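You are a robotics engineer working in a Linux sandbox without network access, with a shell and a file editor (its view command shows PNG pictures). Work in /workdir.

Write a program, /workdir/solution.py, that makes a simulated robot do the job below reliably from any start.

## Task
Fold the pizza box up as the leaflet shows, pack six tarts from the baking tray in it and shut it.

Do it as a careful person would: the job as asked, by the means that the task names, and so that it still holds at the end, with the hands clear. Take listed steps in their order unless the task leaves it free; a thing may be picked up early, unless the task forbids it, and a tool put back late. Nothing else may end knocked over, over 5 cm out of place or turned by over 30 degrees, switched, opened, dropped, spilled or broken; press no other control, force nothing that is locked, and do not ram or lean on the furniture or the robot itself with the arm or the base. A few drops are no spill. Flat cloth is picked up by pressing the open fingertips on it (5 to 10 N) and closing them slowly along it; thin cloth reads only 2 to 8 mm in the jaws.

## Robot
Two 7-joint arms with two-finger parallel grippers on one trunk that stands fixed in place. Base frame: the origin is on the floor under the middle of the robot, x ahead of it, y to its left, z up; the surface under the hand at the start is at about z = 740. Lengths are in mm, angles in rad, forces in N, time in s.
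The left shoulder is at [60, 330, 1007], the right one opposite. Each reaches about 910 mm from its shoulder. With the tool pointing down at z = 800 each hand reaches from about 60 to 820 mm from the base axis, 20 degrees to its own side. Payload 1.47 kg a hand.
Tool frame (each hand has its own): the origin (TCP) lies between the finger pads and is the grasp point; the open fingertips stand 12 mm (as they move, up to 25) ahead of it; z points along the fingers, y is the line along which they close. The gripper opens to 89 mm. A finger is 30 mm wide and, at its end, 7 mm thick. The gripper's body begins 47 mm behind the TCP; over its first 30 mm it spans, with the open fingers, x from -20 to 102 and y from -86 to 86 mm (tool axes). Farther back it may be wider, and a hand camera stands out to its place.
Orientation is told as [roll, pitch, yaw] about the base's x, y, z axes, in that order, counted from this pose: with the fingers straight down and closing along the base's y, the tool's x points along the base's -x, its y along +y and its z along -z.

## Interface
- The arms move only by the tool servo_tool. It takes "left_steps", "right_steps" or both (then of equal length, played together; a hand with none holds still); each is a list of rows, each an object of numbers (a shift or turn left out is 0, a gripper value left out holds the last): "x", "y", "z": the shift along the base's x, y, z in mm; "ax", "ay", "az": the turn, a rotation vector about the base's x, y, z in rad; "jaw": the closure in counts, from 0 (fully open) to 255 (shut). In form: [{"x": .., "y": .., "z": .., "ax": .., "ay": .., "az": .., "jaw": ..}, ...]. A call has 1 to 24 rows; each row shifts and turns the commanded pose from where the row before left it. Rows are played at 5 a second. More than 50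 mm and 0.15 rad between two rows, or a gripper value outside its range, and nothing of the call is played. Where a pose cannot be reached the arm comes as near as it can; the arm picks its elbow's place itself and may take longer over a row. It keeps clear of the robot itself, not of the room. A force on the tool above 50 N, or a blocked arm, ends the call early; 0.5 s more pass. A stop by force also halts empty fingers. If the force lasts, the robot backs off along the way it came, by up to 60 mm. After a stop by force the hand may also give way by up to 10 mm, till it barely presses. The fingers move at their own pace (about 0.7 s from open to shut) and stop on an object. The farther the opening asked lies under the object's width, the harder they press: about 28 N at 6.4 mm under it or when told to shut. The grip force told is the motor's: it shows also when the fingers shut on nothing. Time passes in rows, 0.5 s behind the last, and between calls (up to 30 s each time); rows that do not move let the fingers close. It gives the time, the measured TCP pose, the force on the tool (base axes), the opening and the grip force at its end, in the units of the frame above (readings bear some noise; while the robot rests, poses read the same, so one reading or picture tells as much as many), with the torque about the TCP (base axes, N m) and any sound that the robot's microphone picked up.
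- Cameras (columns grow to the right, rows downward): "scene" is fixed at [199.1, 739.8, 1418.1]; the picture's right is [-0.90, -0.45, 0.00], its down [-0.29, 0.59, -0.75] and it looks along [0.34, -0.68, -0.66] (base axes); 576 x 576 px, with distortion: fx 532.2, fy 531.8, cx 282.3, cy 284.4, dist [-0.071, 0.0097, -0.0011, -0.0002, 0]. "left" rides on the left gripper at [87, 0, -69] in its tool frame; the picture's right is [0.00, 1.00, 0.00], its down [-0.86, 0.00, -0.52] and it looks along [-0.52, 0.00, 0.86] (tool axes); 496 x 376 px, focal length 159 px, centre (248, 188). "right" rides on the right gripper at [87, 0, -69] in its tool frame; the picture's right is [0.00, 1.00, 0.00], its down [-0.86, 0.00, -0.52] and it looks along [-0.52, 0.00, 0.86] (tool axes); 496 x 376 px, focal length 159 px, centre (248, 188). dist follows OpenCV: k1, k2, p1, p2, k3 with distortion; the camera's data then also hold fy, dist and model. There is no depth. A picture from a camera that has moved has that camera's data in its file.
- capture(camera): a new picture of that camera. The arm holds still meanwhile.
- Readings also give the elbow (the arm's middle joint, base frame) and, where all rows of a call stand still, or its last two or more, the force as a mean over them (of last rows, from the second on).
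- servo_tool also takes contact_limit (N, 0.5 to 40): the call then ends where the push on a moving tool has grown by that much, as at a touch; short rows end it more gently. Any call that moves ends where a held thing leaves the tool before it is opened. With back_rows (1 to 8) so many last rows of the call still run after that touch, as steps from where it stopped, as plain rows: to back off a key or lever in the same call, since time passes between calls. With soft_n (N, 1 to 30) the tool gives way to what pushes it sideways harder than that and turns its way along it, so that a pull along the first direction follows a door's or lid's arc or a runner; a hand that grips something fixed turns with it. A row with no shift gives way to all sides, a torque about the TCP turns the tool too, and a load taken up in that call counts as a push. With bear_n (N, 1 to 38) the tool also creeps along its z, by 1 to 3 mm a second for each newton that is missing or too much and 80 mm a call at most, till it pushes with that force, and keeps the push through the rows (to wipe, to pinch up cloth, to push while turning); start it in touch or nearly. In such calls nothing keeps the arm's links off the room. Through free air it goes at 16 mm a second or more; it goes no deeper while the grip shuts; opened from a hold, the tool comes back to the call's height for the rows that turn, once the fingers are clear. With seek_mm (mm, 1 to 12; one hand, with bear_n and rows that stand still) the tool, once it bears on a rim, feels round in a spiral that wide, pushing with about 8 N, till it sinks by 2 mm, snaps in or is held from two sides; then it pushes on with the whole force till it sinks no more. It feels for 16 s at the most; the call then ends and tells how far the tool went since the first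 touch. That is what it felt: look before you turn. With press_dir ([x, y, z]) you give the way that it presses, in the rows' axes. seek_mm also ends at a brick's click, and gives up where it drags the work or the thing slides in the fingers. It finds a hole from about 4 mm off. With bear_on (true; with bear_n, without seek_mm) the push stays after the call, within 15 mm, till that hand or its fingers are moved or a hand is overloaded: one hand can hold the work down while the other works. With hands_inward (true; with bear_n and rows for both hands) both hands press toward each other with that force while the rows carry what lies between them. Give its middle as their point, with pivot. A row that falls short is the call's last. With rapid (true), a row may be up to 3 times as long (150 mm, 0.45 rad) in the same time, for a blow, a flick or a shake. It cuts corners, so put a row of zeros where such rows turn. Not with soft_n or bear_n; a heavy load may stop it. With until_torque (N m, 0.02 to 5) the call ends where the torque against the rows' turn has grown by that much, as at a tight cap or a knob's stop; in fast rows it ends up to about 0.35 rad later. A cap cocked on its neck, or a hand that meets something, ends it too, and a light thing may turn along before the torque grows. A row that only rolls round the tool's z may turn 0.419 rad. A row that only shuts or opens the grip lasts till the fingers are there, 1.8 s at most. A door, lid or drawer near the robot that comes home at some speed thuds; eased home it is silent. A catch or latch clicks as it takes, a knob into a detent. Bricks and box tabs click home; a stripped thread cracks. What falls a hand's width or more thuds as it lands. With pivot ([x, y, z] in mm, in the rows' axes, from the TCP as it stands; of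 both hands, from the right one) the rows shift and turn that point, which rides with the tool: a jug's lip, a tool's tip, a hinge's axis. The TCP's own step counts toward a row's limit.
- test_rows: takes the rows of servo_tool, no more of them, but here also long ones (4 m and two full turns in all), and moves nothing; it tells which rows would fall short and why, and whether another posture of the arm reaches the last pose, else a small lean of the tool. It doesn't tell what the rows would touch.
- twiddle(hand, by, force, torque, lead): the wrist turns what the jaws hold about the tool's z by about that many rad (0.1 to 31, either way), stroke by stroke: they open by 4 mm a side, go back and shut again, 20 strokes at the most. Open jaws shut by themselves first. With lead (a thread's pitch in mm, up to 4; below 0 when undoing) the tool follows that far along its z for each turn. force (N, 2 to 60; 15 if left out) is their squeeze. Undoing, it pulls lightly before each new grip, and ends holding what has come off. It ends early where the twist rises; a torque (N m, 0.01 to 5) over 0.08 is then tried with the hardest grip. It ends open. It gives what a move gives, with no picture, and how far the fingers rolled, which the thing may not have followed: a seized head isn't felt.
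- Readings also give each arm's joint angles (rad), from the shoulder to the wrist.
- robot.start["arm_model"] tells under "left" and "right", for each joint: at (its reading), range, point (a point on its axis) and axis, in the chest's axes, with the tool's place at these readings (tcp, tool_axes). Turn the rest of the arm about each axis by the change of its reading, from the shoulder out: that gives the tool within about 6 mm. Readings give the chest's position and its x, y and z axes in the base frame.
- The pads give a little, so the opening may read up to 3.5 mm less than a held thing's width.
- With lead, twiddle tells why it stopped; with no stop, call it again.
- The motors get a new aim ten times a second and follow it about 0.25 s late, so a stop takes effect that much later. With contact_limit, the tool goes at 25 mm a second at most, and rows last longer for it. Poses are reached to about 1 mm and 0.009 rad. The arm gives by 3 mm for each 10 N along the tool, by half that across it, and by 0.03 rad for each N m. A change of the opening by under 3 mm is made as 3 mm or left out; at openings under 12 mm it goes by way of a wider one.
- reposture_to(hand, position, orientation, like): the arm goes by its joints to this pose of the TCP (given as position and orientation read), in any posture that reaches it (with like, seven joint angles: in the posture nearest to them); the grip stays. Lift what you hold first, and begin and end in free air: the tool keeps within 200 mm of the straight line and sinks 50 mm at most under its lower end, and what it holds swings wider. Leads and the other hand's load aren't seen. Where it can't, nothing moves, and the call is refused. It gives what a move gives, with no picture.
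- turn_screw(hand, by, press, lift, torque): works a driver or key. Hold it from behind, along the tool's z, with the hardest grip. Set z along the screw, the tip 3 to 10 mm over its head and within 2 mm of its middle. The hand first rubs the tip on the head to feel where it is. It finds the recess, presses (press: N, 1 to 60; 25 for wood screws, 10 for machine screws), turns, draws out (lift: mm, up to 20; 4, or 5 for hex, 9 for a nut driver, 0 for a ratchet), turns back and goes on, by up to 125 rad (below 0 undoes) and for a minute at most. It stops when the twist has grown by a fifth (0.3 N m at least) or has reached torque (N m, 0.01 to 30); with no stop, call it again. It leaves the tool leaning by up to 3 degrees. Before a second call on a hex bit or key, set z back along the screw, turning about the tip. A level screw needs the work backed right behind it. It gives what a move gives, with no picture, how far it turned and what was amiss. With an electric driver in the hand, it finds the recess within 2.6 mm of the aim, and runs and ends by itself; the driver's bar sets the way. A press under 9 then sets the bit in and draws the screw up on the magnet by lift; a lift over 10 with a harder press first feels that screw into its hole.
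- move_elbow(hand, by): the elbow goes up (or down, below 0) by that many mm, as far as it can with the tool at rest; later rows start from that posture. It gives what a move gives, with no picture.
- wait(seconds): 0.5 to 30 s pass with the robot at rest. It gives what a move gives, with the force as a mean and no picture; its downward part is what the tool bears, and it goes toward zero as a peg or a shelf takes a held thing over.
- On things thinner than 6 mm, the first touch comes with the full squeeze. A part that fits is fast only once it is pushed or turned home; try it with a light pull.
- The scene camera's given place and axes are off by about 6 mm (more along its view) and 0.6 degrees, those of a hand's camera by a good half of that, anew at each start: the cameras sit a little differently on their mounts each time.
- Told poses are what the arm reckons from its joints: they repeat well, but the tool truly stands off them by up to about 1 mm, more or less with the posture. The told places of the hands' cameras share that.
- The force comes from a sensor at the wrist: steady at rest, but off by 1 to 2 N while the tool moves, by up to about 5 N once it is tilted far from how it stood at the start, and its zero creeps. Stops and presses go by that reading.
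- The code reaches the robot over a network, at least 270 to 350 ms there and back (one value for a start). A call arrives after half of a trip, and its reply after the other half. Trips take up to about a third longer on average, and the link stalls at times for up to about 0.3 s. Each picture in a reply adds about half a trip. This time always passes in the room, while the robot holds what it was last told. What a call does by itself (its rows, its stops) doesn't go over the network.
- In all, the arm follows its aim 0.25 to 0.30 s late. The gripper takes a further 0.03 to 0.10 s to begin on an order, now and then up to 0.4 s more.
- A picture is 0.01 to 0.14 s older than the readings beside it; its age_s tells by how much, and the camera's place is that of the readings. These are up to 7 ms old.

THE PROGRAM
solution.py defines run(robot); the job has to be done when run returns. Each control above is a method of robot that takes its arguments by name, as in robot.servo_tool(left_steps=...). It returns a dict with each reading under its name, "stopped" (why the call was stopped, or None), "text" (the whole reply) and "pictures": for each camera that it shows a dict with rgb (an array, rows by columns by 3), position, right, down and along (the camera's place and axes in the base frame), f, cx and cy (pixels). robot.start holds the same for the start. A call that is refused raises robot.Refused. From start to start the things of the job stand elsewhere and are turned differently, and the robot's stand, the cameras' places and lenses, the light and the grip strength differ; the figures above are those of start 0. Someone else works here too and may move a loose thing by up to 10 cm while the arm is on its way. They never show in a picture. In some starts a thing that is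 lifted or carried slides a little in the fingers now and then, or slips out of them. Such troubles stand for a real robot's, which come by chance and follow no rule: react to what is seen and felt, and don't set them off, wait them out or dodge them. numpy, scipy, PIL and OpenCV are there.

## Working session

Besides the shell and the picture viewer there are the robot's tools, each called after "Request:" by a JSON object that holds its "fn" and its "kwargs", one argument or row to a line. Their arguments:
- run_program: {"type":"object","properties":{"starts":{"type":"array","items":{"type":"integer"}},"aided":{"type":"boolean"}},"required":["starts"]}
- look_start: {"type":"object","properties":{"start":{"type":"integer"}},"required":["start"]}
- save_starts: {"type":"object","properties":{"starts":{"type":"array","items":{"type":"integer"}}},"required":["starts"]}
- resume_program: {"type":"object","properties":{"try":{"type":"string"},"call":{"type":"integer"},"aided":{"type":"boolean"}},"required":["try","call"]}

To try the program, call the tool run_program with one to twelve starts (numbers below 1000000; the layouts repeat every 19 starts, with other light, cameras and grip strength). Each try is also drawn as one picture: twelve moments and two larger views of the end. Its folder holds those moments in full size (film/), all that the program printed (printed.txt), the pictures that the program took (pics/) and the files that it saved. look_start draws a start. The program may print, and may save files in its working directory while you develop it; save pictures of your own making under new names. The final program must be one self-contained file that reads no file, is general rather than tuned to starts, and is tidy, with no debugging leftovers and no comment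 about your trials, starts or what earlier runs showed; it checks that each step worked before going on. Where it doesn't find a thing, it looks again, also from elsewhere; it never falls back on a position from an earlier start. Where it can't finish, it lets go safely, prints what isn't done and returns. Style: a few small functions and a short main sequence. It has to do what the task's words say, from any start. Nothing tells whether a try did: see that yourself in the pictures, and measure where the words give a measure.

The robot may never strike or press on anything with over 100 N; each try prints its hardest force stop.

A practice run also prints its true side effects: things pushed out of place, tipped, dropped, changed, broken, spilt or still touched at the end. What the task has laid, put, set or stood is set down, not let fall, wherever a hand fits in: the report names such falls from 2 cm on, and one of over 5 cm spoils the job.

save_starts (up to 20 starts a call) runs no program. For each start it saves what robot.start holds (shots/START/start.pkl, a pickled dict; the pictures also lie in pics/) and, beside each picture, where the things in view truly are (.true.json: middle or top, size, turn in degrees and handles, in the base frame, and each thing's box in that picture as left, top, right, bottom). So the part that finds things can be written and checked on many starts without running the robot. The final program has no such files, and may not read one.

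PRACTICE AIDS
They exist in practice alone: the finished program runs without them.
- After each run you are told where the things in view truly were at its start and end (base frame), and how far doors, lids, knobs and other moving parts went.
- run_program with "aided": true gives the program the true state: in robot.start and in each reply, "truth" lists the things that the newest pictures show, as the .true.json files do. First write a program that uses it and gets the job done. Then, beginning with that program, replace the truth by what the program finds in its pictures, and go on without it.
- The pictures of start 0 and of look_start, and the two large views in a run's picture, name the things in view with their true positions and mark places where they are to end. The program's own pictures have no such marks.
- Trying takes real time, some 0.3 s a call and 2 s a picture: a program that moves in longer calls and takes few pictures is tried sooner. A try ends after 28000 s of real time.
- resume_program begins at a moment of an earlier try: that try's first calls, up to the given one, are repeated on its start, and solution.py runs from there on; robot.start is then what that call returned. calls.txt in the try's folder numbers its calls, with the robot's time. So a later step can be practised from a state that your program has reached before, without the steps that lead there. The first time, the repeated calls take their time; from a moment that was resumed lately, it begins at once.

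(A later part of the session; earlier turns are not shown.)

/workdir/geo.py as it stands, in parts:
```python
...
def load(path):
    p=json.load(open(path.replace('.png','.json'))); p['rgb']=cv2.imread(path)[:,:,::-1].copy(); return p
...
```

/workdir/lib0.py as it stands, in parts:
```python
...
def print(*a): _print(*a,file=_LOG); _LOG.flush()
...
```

View /workdir/tmp/a.png

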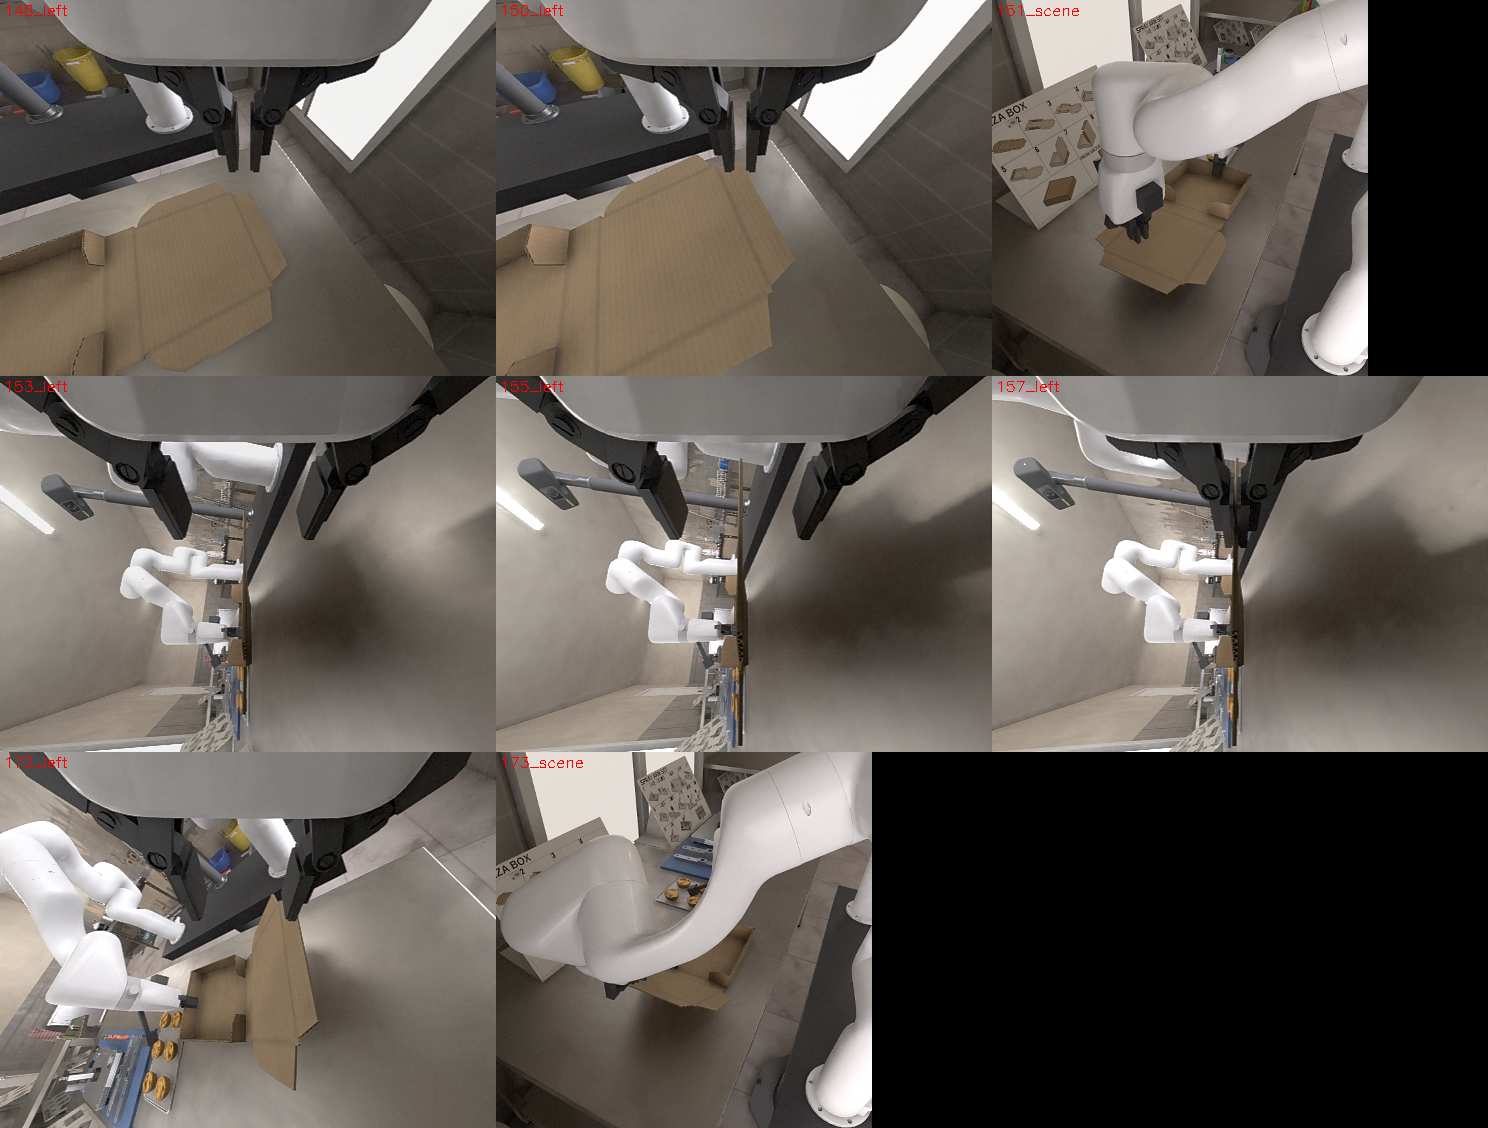

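```bash
cd /workdir && ls && cat lib0.py && cat lib1.py
```

```text
exp
geo.py
lg
lib0.py
lib1.py
mont
pics
runs
shots
solution.py
start0
tmp
import numpy as np, cv2, time, pickle
from scipy.spatial.transform import Rotation as Rot
np.set_printoptions(precision=1,suppress=True,linewidth=200)
_LOG=open('log.txt','w'); _print=print
def print(*a): _print(*a,file=_LOG); _LOG.flush()
SHOWQ=False; STRICT=True
R0=np.diag([-1.,1,-1])
def rpy(r=0,p=0,y=0): return Rot.from_euler('xyz',[r,p,y],degrees=True).as_matrix()@R0
SHORT={'left side':'LS','right side':'RS','left front ear':'LF','right front ear':'RF','left back ear':'LB','right back ear':'RB','front wall':'FW','wall top':'WT','inner wall':'IW','back wall':'BW','lid':'LID','left lid wing':'LW','right lid wing':'RW','lid flap':'FL','':'box'}
def tru(r):
    return {SHORT.get(t['name'][10:],t['name'][10:]):t for t in r.get('truth',[]) if 'pizza' in t['name']}
def angs(r):
    T=tru(r); s=''
    if 'box' in T: s+='box %d %d %d y%d t%d |'%(*T['box']['centre'],T['box']['yaw'],T['box']['tilt'])
    return s+' '.join('%s=%g'%(k,t['now']) for k,t in sorted(T.items()) if 'now' in t and abs(t['now'])>0.3)
class B:
    def __init__(s,robot,res=None):
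        s.r=robot; s.last=robot.start; s.n=0; s.cmd={}; s.model=robot.start.get('arm_model')
        s.hist={}
        if res:
            import glob
            s.hist=pickle.load(open(glob.glob('/workdir/runs/%03d*/hist.pkl'%res[0])[0],'rb')); s.n=res[1]
            s.cmd,s.last=s.hist[s.n]; s.cmd=dict(s.cmd); s.model=s.hist['model']; s.last={**s.last,**{k:v for k,v in robot.start.items() if k!='truth'}}
        else:
            for h in ('left','right'): s.sync(h)
        s.hist['model']=s.model
    def save(s):
        s.hist[s.n]=(dict(s.cmd),{k:v for k,v in s.last.items() if k not in('pictures','text')}); pickle.dump(s.hist,open('hist.pkl','wb'))
    def sync(s,h): s.cmd[h]=(s.pos(h),s.rot(h))
    def pos(s,h): return np.array(s.last[h+'_position'],float)
    def rot(s,h): return Rot.from_euler('xyz',s.last[h+'_orientation']).as_matrix()@R0
    def flex(s,h):
        m=s.model[h]; R=np.eye(3); t=np.zeros(3); ax=[];pt=[]
        for a,p,q0,q in zip(np.array(m['axis']),np.array(m['point']),m['at'],s.last[h+'_joint angles']):
            ax.append(R@a); pt.append(R@p+t)
            Q=Rot.from_rotvec(a*(q-q0)).as_matrix(); t=t+R@(p-Q@p); R=R@Q
        J=np.cross(ax,R@np.array(m['tcp'])+t-np.array(pt))
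        return 1e-6*J.T@(np.array([1.7,1.15,1.2,1.45,0.9,0.4,0])[:,None]*J)+0.18*np.eye(3)
    def force(s,h): return np.array(s.last[h+'_wrist_force'],float)
    def call(s,name,**kw):
        r=getattr(s.r,name)(**kw); s.n+=1
        if 'left_position' in r: s.last={**s.last,**r}
        elif 'truth' in r: s.last={**s.last,'truth':r['truth']}
        s.save()
        return r
    def poses(s,h,path,step,astep,n):
        p,R=s.cmd[h]; out=[]
        for w in path:
            q=p if w[0] is None else np.array(w[0],float); Q=R if w[1] is None else w[1]
            rv=Rot.from_matrix(Q@R.T).as_rotvec()
            k=n or max(1,int(np.ceil(max(np.linalg.norm(q-p)/step,np.linalg.norm(rv)/astep))))
            out+=[(p+(q-p)*t,Rot.from_rotvec(rv*t).as_matrix()@R,w[2] if len(w)>2 else None) for t in np.arange(1,k+1)/k]
            p,R=q,Q
        return out
    def go(s,left=None,right=None,step=40,astep=0.12,n=None,show=True,**kw):
        P={h:s.poses(h,p,step,astep,n) for h,p in (('left',left),('right',right)) if p}; hands=list(P)
        while True:
            m=max(len(v) for v in P.values())
            for v in P.values(): v+=[v[-1]]*(m-len(v))
            rows={}; old=dict(s.cmd)
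            for h,v in P.items():
                rows[h+'_steps']=[]
                for p,R,j in v[:24]:
                    row=dict(zip(['x','y','z','ax','ay','az'],[float(x) for x in np.r_[p-s.cmd[h][0],Rot.from_matrix(R@s.cmd[h][1].T).as_rotvec()]]))
                    if j is not None: row['jaw']=j
                    rows[h+'_steps'].append(row); s.cmd[h]=(p,R)
            r=s.call('servo_tool',**rows,**kw)
            if r['stopped']:
                s.sync('left'); s.sync('right')
                if 'held thing left' not in r['stopped']: break
                k=int(r['stopped'].split('row ')[1].split()[0].strip(':,'))-1; print(s.n,'(slip stop row',k+1,')')
                P={h:(s.poses(h,[P[h][k]],20,astep,None)+P[h][k+1:] if h in P else s.poses(h,[old[h]],20,astep,None)) for h in ('left','right')}
                continue
            if m<=24: break
            P={h:v[24:] for h,v in P.items()}
        for h in hands:
            if 'bear_n' in kw or 'soft_n' in kw: s.sync(h)
            if np.linalg.norm(s.pos(h)-s.cmd[h][0])>40: print(r['text']); raise RuntimeError('short')
            if show: print(s.n,h[0],s.pos(h),'e',s.pos(h)-s.cmd[h][0],'F',s.force(h),'w',r[h+'_width'],*(['q',' '.join('%.1f'%q for q in r[h+'_joint angles'])] if SHOWQ else []),(r['stopped'] or '')[:250], r.get('sound',''),angs(r))
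        s.save()
        if r['stopped'] and STRICT and 'contact_limit' not in kw: print(r['stopped']); s.cap('scene'); s.cap('left'); s.cap('right'); raise RuntimeError('stopped')
        return r
    def hover(s,h,path,**kw):
        s.go(**{h:path+[(None,None)]},show=False,**kw); s.cmd[h]=(s.pos(h),s.cmd[h][1])
    def rel(s,h,d,**kw): return s.go(**{h:[(s.cmd[h][0]+d,None)]},**kw)
    def cap(s,c):
        r=s.call('capture',camera=c); s.cap_reply=r
        print(s.n,'cap',c,angs(r))
        return r['pictures'][c]
def tipz(w): return 12+np.sqrt(55**2-(w/2-9)**2)-42.04-0.1
def tcp(point,R,local): return np.array(point,float)-R@np.array(local,float)
def Ry(d): return Rot.from_euler('y',d,degrees=True).as_matrix()
def Rx(d): return Rot.from_euler('x',d,degrees=True).as_matrix()
def Rz(d): return Rot.from_euler('z',d,degrees=True).as_matrix()
TZ=tipz(8.7); TIP=np.array([0,0,TZ]); SHUT=230; UP=np.array([0,0,1.])
def O(yaw,rx=0,ry=0): return Ry(ry)@Rx(rx)@Rz(yaw)@R0
class Fr:
    def __init__(s,x,y,yaw): s.o=np.array([x,y,740.]); s.yaw=yaw; s.R=Rz(yaw)
    def __call__(s,u,v,h): return s.o+s.R@np.array([u,v,h],float)
    def dir(s,u,v,h=0): return s.R@np.array([u,v,h],float)
    def ori(s,yaw,rx=0,ry=0): return s.R@O(yaw,rx,ry)
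def frame(b):
    t=tru(b.last)['box']; return Fr(t['centre'][0],t['centre'][1],t['yaw'])
def W(point,R,jaw=SHUT,local=TIP): return (tcp(point,R,local),R,jaw)
def low(R): return 15*abs(R[2,0])+10.5*abs(R[2,1])
LEAN={'right':(270,45),'left':(90,-45)}
def unwind(b): b.go(left=[(None,O(120),SHUT)],right=[(None,O(-90),SHUT)],astep=0.14)
def drag(b,F,G,depth=8,gain=1.3):
    pts={'right':(0,-70),'left':(0,170)}; Rs={h:O(*LEAN[h]) for h in pts}
    def at(F,h): return {k:[W(F(*pts[k],h+low(Rs[k])),Rs[k])] for k in pts}
    b.go(**at(F,40)); b.go(**at(F,2.7-depth),n=5)
    n=max(4,int(np.linalg.norm(G.o-F.o)/10),int(abs(G.yaw-F.yaw)/2))
    path={k:[] for k in pts}
    for t in np.arange(1,n+1)/n*gain:
        o=F.o+(G.o-F.o)*t; H=Fr(o[0],o[1],F.yaw+(G.yaw-F.yaw)*t); a=at(H,2.7-depth)
        for k in pts: path[k]+=a[k]
    b.go(**path,n=1)
    b.go(**at(H,100),step=15)
def hold(b,h,F,u,v,n=32,R=None,z=2.7):
    R=F.ori(*LEAN[h]) if R is None else R
    p=F(u,v,low(R)+z)
    b.hover(h,[W(F(u,v,90),R),W(p+[0,0,5],R)],step=25); f0=b.force(h); C=b.flex(h)
    b.go(**{h:[W(p-C@UP*n*0.8,R)]},n=5)
    b.rel(h,C@(b.force(h)-f0-UP*n),n=2)
def unhold(b,h,up=110):
    p=b.pos(h); b.go(**{h:[(p+[0,0,3],None),(p+[0,0,up],None)]},n=3)
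def crack(b,h,g,c,n,L,R,M=290,top=50,k=2.6,half=15):
    "c: point on the crease at table level, n: unit direction from the free edge to the crease"
    T=M/L; N=k*T; g0=b.cmd[g][0]
    def Q(d,z,f=np.zeros(3)): return W(c-n*(d+half)+UP*z+C@f,R)
    C=np.eye(3)
    b.hover(h,[Q(L+6,90),Q(L+6,15),Q(L+6,5)]); C=b.flex(h); f0=b.force(h)
    b.go(**{h:[Q(L+5,0,-UP*3)]},n=2)
    b.go(**{h:[Q(L,0,n*N*0.7-UP*6)],g:[(g0-b.flex(g)@n*N*0.4,None)]},n=4)
    tip=b.pos(h)+R@TIP; c=tip+n*(L+half); print('edge',c)
    path=[Q(L,0,n*N-UP*3)]
    for th in np.r_[0:20:3,22:top+1:4]:
        t=np.radians(th); Tt=T*min(1,th/15)
        path.append(Q(L*np.cos(t),L*np.sin(t),N*(n*np.cos(t)-UP*np.sin(t))+Tt*(n*np.sin(t)+UP*np.cos(t))))
    b.go(**{h:path},n=1)
    b.go(**{h:[Q(L+8,L*np.sin(t)-8),Q(L+8,3)],g:[(g0,None),(g0,None)]},n=3)
    return c
def side(b,h,g,F,s,v=0,dwell=8,end=155):
    R=F.ori(180); L=45.5; n=F.dir(-s,0)
    c=crack(b,h,g,F(s*96.5,v,0),n,L,R); C=b.flex(h)
    def Q(d,z,dv=0,f=6,fz=0): return W(c-n*(d+15)+UP*z+F.dir(0,dv)+C@(n*f-UP*fz),R)
    def A(th,dv,r=33):
        t=np.radians(th); return Q(r*np.cos(t)+1.35*np.sin(t),1.35+r*np.sin(t)-1.35*np.cos(t),dv,7.5*np.sin(t),-7.5*np.cos(t))
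    b.go(**{h:[Q(43,3,0,1),Q(37,12,0,3),Q(30,20,0,5),Q(20,28,5),Q(10,32,15),A(90,30),A(105,45),A(120,55),A(135,55),A(145,55),A(end,55)]},n=1)
    r=b.call('wait',seconds=dwell); print('dwell',angs(r),b.force(h))
    b.go(**{h:[Q(-22,30,55),Q(-5,38,55),Q(20,45,55),Q(25,90,55)]},step=15)
def ear(b,h,F,su,sv,end=152,r=30,z=10,dwell=5):
    R=F.ori(180)
    def Q(phi,z):
        c,s=np.cos(np.radians(phi)),np.sin(np.radians(phi)); k=11*abs(s)+15*abs(c)+1.35
        a,bb=r*c+k*s, r*s-k*c
        return W(F(su*(96.5-bb),sv*(98.5+a),z),R)
    st=lambda z: W(F(su*(96.5+40),sv*(98.5+r),z),R)
    b.hover(h,[st(80),st(z)])
    b.go(**{h:[Q(p,z) for p in np.linspace(0,end,13)]},step=15)
    if dwell: b.call('wait',seconds=dwell)
    b.go(**{h:[Q(p,z) for p in (130,100,80,65)]+[Q(65,80)]},step=20)
def jaw(w): return int(round(255*(1-w/88.7)))
def dr(a): return np.array([-np.cos(np.radians(a)),np.sin(np.radians(a))])
def nb(a): return np.array([-np.sin(np.radians(a)),-np.cos(np.radians(a))])
def wallgrip(F,w=40,z=14,tilt=0,fz=0):
    R=F.ori(180,tilt); piv=F(0,-102.8,0); return (piv+F.R@Rx(tilt)@np.array([0,4.8,z+tipz(9)])+UP*fz,R,jaw(w))
def lidf(F,bw,lid=0,tilt=0):
    "origin on the lid crease, along-lid axis, inner normal"
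    T=F.R@Rx(tilt); o=F(0,-102.8,0)+T@(np.array([0,204.6,1.35])+Rx(bw)@np.array([0,45.1,0])); L=T@Rx(bw+lid)
    return o,L
def flapgrip(F,bw,lid,fl,w,tilt=0,depth=20,u=0):
    o,L=lidf(F,bw,lid,tilt); M=L@Rx(fl); R=M@O(180,-90)
    return (o+L@[u,193,0]+M@[0,38-depth+tipz(3),0],R,jaw(w))
```

```bash
cd /workdir && for e in e7 e15 e17 e18 e19 e20; do echo "#### $e"; cat exp/$e.py; done; cat lg; cat mont; cat geo.py
```

```text
#### e7
def run(robot):
    b=B(robot); unwind(b)
    F=frame(b); drag(b,F,Fr(450,185,0),gain=1.5); b.cap('left'); b.go(left=[([450,330,900],O(180))]); F=frame(b)
    hold(b,'right',F,15,-35)
    side(b,'left','right',F,-1); F=frame(b); side(b,'left','right',F,1); F=frame(b)
    ear(b,'left',F,1,1); ear(b,'left',F,-1,1)
    unhold(b,'right'); b.go(right=[W(F(0,-200,130),F.ori(225))]); b.go(left=[W(F(0,60,110),F.ori(90,-45))]); b.cap('left')
    F=frame(b); hold(b,'left',F,0,10)
    ear(b,'right',F,1,-1); ear(b,'right',F,-1,-1)
    b.cap('scene'); b.cap('left')
    F=frame(b); h='right'; n=F.dir(0,1); R=F.ori(90)
    b.go(right=[W(F(0,-210,100),F.ori(150))])
    c=crack(b,h,'left',F(0,-101.5,0),n,95.5,R,top=46)
    b.cap('left')
#### e15
def run(robot):
    b=B(robot,(31,57)); F=frame(b); h='right'; n=F.dir(0,1); c=F(0,-101.5,0); C=b.flex(h)
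    def Q(x,z,lean=0,w=0,f=(0,0),back=7):
        R=F.ori(180,-lean); t=np.radians(lean)
        fwd=n*np.cos(t)-UP*np.sin(t); dn=-n*np.sin(t)-UP*np.cos(t)
        return (c+n*x+UP*z-fwd*(w/2+back)-dn*tipz(w)+C@(n*f[0]+UP*f[1]),R,jaw(w))
    def A(th,ph,lean,N,s=9,w=0):
        p1=min(90,ph/2 if ph<28 else ph-12); a=th+ph
        E=np.array([0,1.35])+44.9*dr(th)+7*dr(th+p1)+43.6*dr(a)+1.35*nb(a)
        P=E-s*dr(max(a,90+lean))
        k=6*nb(90+lean)-5*dr(90+lean); P=P+k
        if a>90+lean: P=P+nb(a)*max(0,-k@nb(a))
        return Q(*P,lean,w,-N*dr(th))
    b.hover(h,[Q(-112,40,25),Q(-112,7,25)]); C=b.flex(h)
    b.go(right=[A(12,0,25,0),A(12,0,25,7)],n=2)
    for th,ph,le,N,s in ((16,3,25,9,9),(20,8,25,11,9),(25,18,25,12,9),(28,30,25,12,9),(30,42,25,9,9),(33,56,25,6,9),(36,70,22,4,9),(40,85,15,4,8),(50,82,8,3,7),(62,78,0,3,6),(75,76,0,3,5),(84,77,0,3,4),(90,80,0,3,3),(90,86,0,4,3)):
        b.go(right=[A(th,ph,le,N,s)],n=2); print('   aim',th,ph)
        if np.linalg.norm(b.force(h))<1.2: return
    b.cap('left')
    b.go(right=[A(90,86,0,4,3,w) for w in (13,19,25,31,37,43,49,55)],n=1)
    b.cap('left')
    for ph,w in ((95,55),(105,52),(115,42),(125,36),(135,31),(145,27),(155,22),(165,16),(172,12),(180,5)):
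        P=np.array([7,46.25])+30*dr(90+ph)+1.35*nb(90+ph)
        b.go(right=[Q(*P,0,w,(0,-6*np.cos(np.radians(ph-90))),0)],n=2); print('   aim',ph,b.last['text'][-200:] if ph>170 else '')
    b.cap('left')
    b.go(right=[Q(14,16,0,22,back=0)],n=3); b.go(right=[Q(14,80,0,22,back=0)],n=4)
    b.cap('left')
#### e17
def run(robot):
    b=B(robot,(36,76)); F=frame(b); h='right'; n=F.dir(0,1); c=F(0,-101.5,0); C=b.flex(h); R=F.ori(180)
    def Q(x,z,w,fz=0): return (c+n*(x-w/2)+UP*(z+tipz(w))+C@UP*fz,R,jaw(w))
    for ph,s,w in ((95,30,55),(105,32,54),(115,34,48),(125,36,42),(135,38,38),(145,40,33),(153,42,29)):
        P=np.array([6.5,45.5])+s*dr(90+ph)+1.35*nb(90+ph)
        b.go(right=[Q(*P,w,-6)],n=2); print('   aim',ph)
    b.go(right=[Q(27,4,29,-2)],n=2)
    b.cap('left')
    for w in (23,17,11,0):
        b.go(right=[Q(w/2+max(w,9.7)/2-1.35,4,w)],n=3); print(b.last['right_gripper_force'],[l for l in b.last['text'].split('\n') if 'sound' in l or 'click' in l])
    b.cap('left')
    b.go(right=[Q(18,6,29)],n=3); b.go(right=[Q(18,80,29)],n=4)
    b.cap('left')
#### e18
def run(robot):
    b=B(robot,(38,95)); F=frame(b); h='right'; n=F.dir(0,1); c=F(0,-101.5,0); C=b.flex(h); R=F.ori(180)
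    def Q(x,z,fz=0): return (c+n*x+UP*(z+tipz(0))+C@UP*fz,R,255)
    b.hover(h,[Q(6,70),Q(6,52)])
    for f in (5,10,15,20,25,30):
        r=b.go(right=[Q(6,47.6,-f)],n=2); print({k:v for k,v in r.items() if 'sound' in k or 'heard' in k})
    print(r['text']); print(r.keys())
    r=b.call('wait',seconds=10); print(angs(r))
    b.go(right=[Q(6,70)],n=3)
    r=b.call('wait',seconds=10); print(angs(r))
    b.cap('left')
#### e19
def run(robot):
    b=B(robot,(39,106)); F=frame(b); print(F.o,F.yaw)
    b.go(right=[W(F(0,-200,130),F.ori(200))])
    unhold(b,'left',150)
    for u,v in ((-40,250),(0,300),(0,170)):
        b.go(left=[W(F(u,v,75),F.ori(180,0,0))]); b.cap('left')
    b.go(left=[W(F(-20,250,160),F.ori(180,0,-25))]); b.cap('left')
    print(tru(b.last))
#### e20
def run(robot):
    global SHOWQ; SHOWQ=True
    b=B(robot,(40,108)); F=frame(b); h='right'
    b.go(left=[W(F(0,200,200),F.ori(150))])
    b.hover(h,[wallgrip(F,40,80),wallgrip(F,40,14)]); b.go(right=[wallgrip(F,0)],n=4)
    G=Fr(450,65,0)
    b.go(right=[wallgrip(G,0)],step=15,astep=0.03); b.cap('left'); F=G
    b.go(right=[wallgrip(F,0,tilt=t) for t in (3,6,9,12,15)],n=2); b.cap('left'); b.cap('scene')
    p,R,j=flapgrip(F,-3,-2,0,80,15,depth=-40)
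    b.go(left=[(F(0,450,220),F.ori(180,-45),j),(p,R,j)]); b.cap('left')
    b.hover('left',[flapgrip(F,-3,-2,0,80,15)]); b.cap('left')
    b.go(left=[flapgrip(F,-3,-2,0,0,15)],n=6); b.cap('left')
    for bw,lid,t in ((5,3,10),(13,5,5),(20,8,0),(35,8,0),(50,8,0),(65,8,0),(80,8,0),(90,8,0)):
        b.go(left=[flapgrip(F,bw,lid,0,0,t)],right=[wallgrip(F,0,tilt=t)],n=4)
    r=b.call('wait',seconds=6); print(angs(r))
    b.go(left=[flapgrip(F,bw,lid,0,0) for bw,lid in ((80,6),(70,4),(60,2),(50,0))],n=2)
    b.go(left=[flapgrip(F,50,0,0,60)],n=4); b.go(left=[flapgrip(F,50,0,0,60,depth=-40)],n=4); b.cap('left'); b.cap('scene')
#!/bin/bash
d=$(ls -d /workdir/runs/* | tail -1); echo $d; cat $d/log.txt | sed -E "s/ ?($1)=[-0-9.]*//g" | cut -c1-230; tail -20 $d/printed.txt
#!/usr/bin/env python3
import sys,glob,cv2,numpy as np
# mont [run] [cols] [scale]
runs=sorted(glob.glob('/workdir/runs/*'))
a=sys.argv[1:]
run=runs[-1] if not a or a[0]=='-' else [r for r in runs if r.split('/')[-1].startswith(a[0])][0]
cols=int(a[1]) if len(a)>1 else 3; sc=float(a[2]) if len(a)>2 else 1.2
f=[x for x in sorted(glob.glob(run+'/pics/*.png')) if '/000_' not in x]
if len(a)>3: f=eval('f['+a[3]+']') if ':' in a[3] else [f[int(i)] for i in a[3].split(',')]
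W,H=int(496*sc),int(376*sc); ims=[]
for x in f:
    im=cv2.imread(x)
    if 'scene' not in x: im=im[::-1,::-1]
    s=min(W/im.shape[1],H/im.shape[0]); im=cv2.resize(im,None,fx=s,fy=s,interpolation=cv2.INTER_CUBIC)
    im=(255*(im/255.)**0.7).astype('u1')
    o=np.zeros((H,W,3),'u1'); o[:im.shape[0],:im.shape[1]]=im[:H,:W]; cv2.putText(o,x.split('/')[-1][:-4],(3,15),0,0.5,(0,0,255),1); ims.append(o)
while len(ims)%cols: ims.append(np.zeros((H,W,3),'u1'))
cv2.imwrite('/workdir/tmp/a.png',np.vstack([np.hstack(ims[i:i+cols]) for i in range(0,len(ims),cols)]))
import numpy as np, cv2, json, pickle
def cam_axes(p): return np.array([p['right'],p['down'],p['along']],float)
def K(p): return np.array([[p['f'],0,p['cx']],[0,p.get('fy',p['f']),p['cy']],[0,0,1.]])
def project(p,P):
    P=np.asarray(P,float).reshape(-1,3); Q=(P-np.array(p['position']))@cam_axes(p).T
    x=Q[:,:2]/Q[:,2:3]
    if p.get('dist') is not None:
        k1,k2,p1,p2,k3=p['dist']; r2=(x**2).sum(1); a,b=x[:,0],x[:,1]
        s=1+k1*r2+k2*r2**2+k3*r2**3
        x=np.c_[a*s+2*p1*a*b+p2*(r2+2*a*a), b*s+p1*(r2+2*b*b)+2*p2*a*b]
    return x*[p['f'],p.get('fy',p['f'])]+[p['cx'],p['cy']]
def ray(p,uv):
    uv=np.asarray(uv,float).reshape(-1,1,2)
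    x=cv2.undistortPoints(uv,K(p),np.array(p.get('dist',[0]*5),float)).reshape(-1,2)
    return np.c_[x,np.ones(len(x))]@cam_axes(p)
def onz(p,uv,z):
    d=ray(p,uv); o=np.array(p['position']); return o+d*((z-o[2])/d[:,2:3])
def load(path):
    p=json.load(open(path.replace('.png','.json'))); p['rgb']=cv2.imread(path)[:,:,::-1].copy(); return p
def rectify(p,O,U,V,nu,nv):
    u,v=np.meshgrid(np.arange(nu),np.arange(nv))
    P=np.array(O)+u[...,None]*np.array(U)+v[...,None]*np.array(V)
    m=project(p,P).reshape(nv,nu,2).astype('f4')
    return cv2.remap(np.ascontiguousarray(p['rgb']),m[...,0],m[...,1],cv2.INTER_CUBIC)
```

View /workdir/start0/pics/000_scene.png

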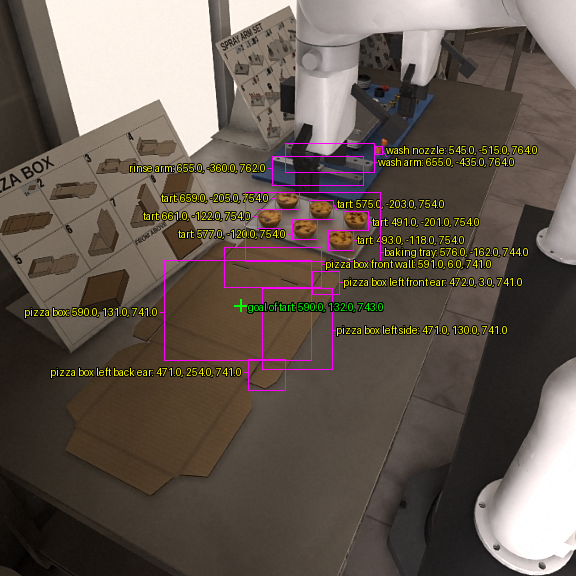

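```bash
cd /workdir && ./lg 'LB|RB|LF|RF|WT|IW' | tail -40; ls runs/041*/ runs/041*/pics tmp; python3 - <<'E'
import json,glob
f=sorted(glob.glob('/workdir/shots/0/pics/*scene*.true.json'))[0]
d=json.load(open(f))
for t in d['things']:
    if 'pizza' in t['name'] or 'goal' in t['name']: print(t)
print(d.keys())
E
```

```text
/workdir/runs/041_start0
109 l [443.9 401.2 964. ] e [ 0.8  0.3 -0.7] F [-0.1  0.2  0.2] w 8.5 q -0.1 -0.3 -0.0 2.3 -0.0 1.1 -0.6   box 464 202 741 y6 t0 |FW=89.4 LW=1.1
111 r [474.7 104.6 779.1] e [0.5 0.1 0.4] F [ 0.   0.  -0.2] w 9.5 q 1.4 0.8 -0.8 1.6 0.7 1.0 0.3   box 464 202 742 y6 t0 |FW=89.5 LS=89.3 RS=89.3
112 r [450.9 -33.3 778.8] e [ 0.9 -0.3  0.1] F [ 0.1  0.  -0.4] w 9.5 q 1.5 0.6 -0.9 2.1 0.7 0.8 0.2   box 450 65 742 y0 t0 |FL=0.7 FW=89.5 LS=89.3 RS=89.3
113 cap left box 451 65 742 y0 t0 |FL=0.7 FW=89.5 LS=89.3 RS=89.3
114 r [451.  -42.9 778.2] e [ 1.   0.3 -0.4] F [ 0.1 -0.2 -0.2] w 9.5 q 1.3 0.4 -0.8 2.2 1.0 0.6 -0.2   box 450 62 767 y0 t14 |FL=0.7 FW=89.4 LID=-1.4 LS=89.3 LW=1.1 RS=89.3
115 cap left box 450 62 767 y0 t14 |FL=0.7 FW=89.4 LID=-1.4 LS=89.3 LW=1.1 RS=89.3
116 cap scene box 450 62 767 y0 t14 |FL=0.7 FW=89.4 LID=-1.4 LS=89.3 LW=1.1 RS=89.3 RW=0.6
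117 l [451.5 494.9 854.9] e [ 1.5  0.4 -0. ] F [-0.1 -0.1  0.4] w 80.5 q -0.7 0.8 -0.2 1.6 0.9 2.0 -1.2   box 450 62 767 y0 t14 |FL=0.7 FW=89.4 LID=-1.4 LS=89.3 RS=89.3 RW=0.6
118 cap left box 450 62 767 y0 t14 |FL=0.7 FW=89.4 LID=-1.4 LS=89.3 RS=89.3
120 cap left box 450 62 767 y0 t14 |FL=0.7 FW=89.4 LID=-1.4 LS=89.3 RS=89.3 RW=0.6
121 l [451.  435.5 844.3] e [ 1.   0.1 -0.2] F [-0.5 -0.3  0.1] w 3.2 q -0.6 0.7 -0.2 1.8 0.9 1.9 -1.2   box 451 62 767 y0 t14 |FW=89.4 LID=-1.6 LS=89.3 RS=89.3 RW=0.6
122 cap left box 451 62 768 y0 t14 |FW=89.4 LID=-1.6 LS=89.3 RS=89.3 RW=0.6
123 l [450.2 430.5 860.7] e [ 0.2 -0.3 -0.6] F [-0.3 -0.5 -0.1] w 2.9 q -0.5 0.6 -0.3 1.9 0.9 1.8 -1.2   box 450 63 760 y0 t10 |FW=89.5 LID=4.1 LS=89.3 RS=89.3 RW=0.6
123 r [451.  -39.6 779.6] e [1.  0.2 0.7] F [-0.3 -0.5  0.3] w 9.5 q 1.4 0.5 -0.8 2.2 0.8 0.6 -0.0   box 450 63 760 y0 t10 |FW=89.5 LID=4.1 LS=89.3 RS=89.3 RW=0.6
124 l [450.5 425.3 864.9] e [ 0.5 -0.1 -0.2] F [-0.2  0.3 -0.3] w 3.2 q -0.4 0.5 -0.3 1.9 0.9 1.7 -1.1   box 450 64 752 y0 t5 |FW=89.9 LID=8.3 LS=89.3 RS=89.3 RW=0.6
124 r [450.9 -36.6 779.5] e [ 0.9 -0.2  0.6] F [-0.1 -0.7  0. ] w 9.5 q 1.5 0.5 -0.9 2.2 0.8 0.7 0.1   box 450 64 752 y0 t5 |FW=89.9 LID=8.3 LS=89.3 RS=89.3 RW=0.6
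125 l [451.  417.  866.4] e [ 1.   0.  -0.9] F [-0.1  1.1 -0.1] w 2.9 q -0.4 0.4 -0.3 2.0 0.8 1.6 -1.1   box 451 65 743 y0 t1 |FW=90.4 LID=13 LS=89.3 RS=89.3 RW=0.6
125 r [451.1 -33.6 778.7] e [ 1.1 -0.6  0. ] F [-0.1 -1.7 -0.1] w 9.5 q 1.5 0.6 -0.9 2.1 0.7 0.8 0.2   box 451 65 743 y0 t1 |FW=90.4 LID=13 LS=89.3 RS=89.3 RW=0.6
126 l [450.3 375.8 927.6] e [ 0.3 -0.1 -0.1] F [-0.1  0.9 -0.1] w 2.9 q -0.2 0.1 -0.3 2.2 0.7 1.4 -0.8   box 450 65 743 y0 t0 |FL=-0.9 FW=90 LID=16.6 LS=89.3 RS=89.3 RW=0.6
126 r [451.  -33.1 778.9] e [ 1.  -0.1  0.2] F [-0.4 -1.3  0.1] w 9.5 q 1.5 0.6 -0.9 2.1 0.7 0.8 0.2   box 450 65 743 y0 t0 |FL=-0.9 FW=90 LID=16.6 LS=89.3 RS=89.3 RW=0.6
127 l [450.8 320.7 974.9] e [ 0.8  0.2 -0.6] F [0.4 0.5 0.1] w 2.9 q -0.1 -0.2 -0.1 2.3 0.5 1.3 -0.5   box 450 65 743 y0 t0 |FL=-1 FW=89.9 LID=17.1 LS=89.3 RS=89.3 RW=0.6
127 r [450.9 -33.2 778.8] e [ 0.9 -0.2  0.1] F [-0.2 -1.  -0.2] w 9.5 q 1.5 0.6 -0.9 2.1 0.7 0.8 0.2   box 450 65 743 y0 t0 |FL=-1 FW=89.9 LID=17.1 LS=89.3 RS=89.3 RW=0.6
128 l [ 450.5  253.9 1007. ] e [ 0.5 -0.8 -0.3] F [0.7 0.7 0. ] w 2.9 q -0.1 -0.3 0.1 2.2 0.3 1.2 -0.1   box 450 65 743 y0 t0 |FL=-1.5 FW=89.8 LID=17.8 LS=89.3 RS=89.3 RW=0.6
128 r [451.1 -33.1 779.1] e [ 1.1 -0.1  0.4] F [-0.9 -0.9 -0.2] w 9.5 q 1.5 0.6 -0.9 2.1 0.7 0.8 0.2   box 450 65 743 y0 t0 |FL=-1.5 FW=89.8 LID=17.8 LS=89.3 RS=89.3 RW=0.6
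129 l [ 450.8  182.8 1020.4] e [ 0.8 -0.  -0.6] F [ 0.6  0.7 -0.1] w 2.9 q 0.0 -0.2 0.3 2.1 0.1 1.2 0.3   box 451 65 742 y0 t0 |FL=-1.5 FW=89.8 LID=17.1 LS=89.3 RS=89.3 RW=0.6
129 r [451.1 -33.3 779. ] e [ 1.1 -0.3  0.3] F [-0.7 -0.8 -0.3] w 9.5 q 1.5 0.6 -0.9 2.1 0.7 0.8 0.2   box 451 65 742 y0 t0 |FL=-1.5 FW=89.8 LID=17.1 LS=89.3 RS=89.3 RW=0.6
130 l [ 450.9  134.  1019. ] e [ 0.9 -0.  -0.5] F [ 1.1  0.6 -0.2] w 3.2 q 0.1 -0.1 0.4 2.0 -0.1 1.3 0.5   box 451 65 742 y0 t0 |FL=-1.4 FW=89.8 LID=16 LS=89.3 RS=89.3 RW=0.6
130 r [451.1 -33.4 778.8] e [ 1.1 -0.4  0.1] F [-1.5 -0.7 -0.2] w 9.5 q 1.5 0.6 -0.9 2.1 0.7 0.8 0.2   box 451 65 742 y0 t0 |FL=-1.4 FW=89.8 LID=16 LS=89.3 RS=89.3 RW=0.6
box 451 65 742 y0 t0 |FL=-1.3 FW=89.8 LID=15.2 LS=89.3 RS=89.3 RW=0.6
132 l [451.  347.1 955.4] e [ 1.   0.  -0.8] F [0.3 0.2 0.6] w 3.2 q -0.2 -0.1 -0.2 2.2 0.6 1.3 -0.7   box 450 65 742 y0 t0 |FL=-1.1 FW=89.6 LID=6.3 LS=89.3 RS=89.3 RW=0.6
133 l [450.8 346.8 955.3] e [ 0.8 -0.3 -0.9] F [-0.1 -0.3  0. ] w 59.2 q -0.2 -0.1 -0.2 2.2 0.6 1.3 -0.7   box 451 65 742 y0 t0 |FL=-0.9 FW=89.5 LID=5.2 LS=89.3 RS=89.3 RW=0.6
134 l [ 450.4  385.5 1001.6] e [ 0.4 -0.1 -0.5] F [-0.2 -0.4 -0.2] w 59.2 q -0.2 -0.1 -0.3 2.1 0.6 1.5 -0.6   box 451 65 742 y0 t0 |FL=-0.7 FW=89.5 LID=4.3 LS=89.3 RS=89.3
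135 cap left box 451 65 742 y0 t0 |FL=-0.7 FW=89.5 LID=4.3 LS=89.3 RS=89.3
136 cap scene box 451 65 742 y0 t0 |FL=-0.7 FW=89.5 LID=4.3 LS=89.3 RS=89.3
runs/041_start0/:
calls.txt
film
film.png
hist.pkl
log.txt
pics
printed.txt
solution.py

runs/041_start0/pics:
148_left.json
148_left.png
150_left.json
150_left.png
151_scene.json
151_scene.png
153_left.json
153_left.png
155_left.json
155_left.png
157_left.json
157_left.png
172_left.json
172_left.png
173_scene.json
173_scene.png

tmp:
a.png
b.png
fitc.py
leaf.png
r.py
scenes0.png
scenes1.png
{'name': 'pizza box', 'centre': [590.0, 131.0, 741.0], 'size': [193.0, 203.0, 3.0], 'yaw': 0.0, 'tilt': 0, 'foot_top_z': [740.0, 743.0], 'box': [164, 260, 311, 360]}
{'name': 'pizza box inside', 'top': [590.0, 132.0, 743.0], 'size': [166.0, 166.0], 'yaw': 0.0}
{'name': 'pizza box left side', 'centre': [471.0, 130.0, 741.0], 'moves': 'turns', 'axis': [0.0, 1.0, 0.0], 'pivot': [494.0, 130.0, 741.0], 'now': 0.0, 'shut_open': [90.0, 0.0], 'box': [262, 288, 332, 369]}
{'name': 'pizza box left front ear', 'centre': [472.0, 3.0, 741.0], 'handles': [[481.0, -19.0, 741.0]], 'moves': 'turns', 'axis': [-1.0, 0.0, 0.0], 'pivot': [471.0, 32.0, 741.0], 'now': -0.0, 'shut_open': [90.0, 0.0], 'box': [312, 271, 339, 294]}
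{'name': 'pizza box left back ear', 'centre': [471.0, 254.0, 741.0], 'handles': [[480.0, 273.0, 741.0]], 'moves': 'turns', 'axis': [1.0, 0.0, 0.0], 'pivot': [470.0, 228.0, 741.0], 'now': 0.0, 'shut_open': [90.0, 0.0], 'box': [248, 359, 285, 390]}
{'name': 'pizza box front wall', 'centre': [591.0, 6.0, 741.0], 'moves': 'turns', 'axis': [-1.0, 0.0, 0.0], 'pivot': [591.0, 29.0, 741.0], 'now': -0.0, 'shut_open': [90.0, 0.0], 'box': [224, 247, 321, 287]}
dict_keys(['time_s', 'things'])
```

```bash
cd /workdir && ./mont 041 3 1.2 && ls runs/041*/film
```

```text
00_253s.png
01_268s.png
02_268s.png
03_272s.png
04_272s.png
05_287s.png
06_287s.png
07_303s.png
08_303s.png
09_308s.png
10_308s.png
11_308s.png
```

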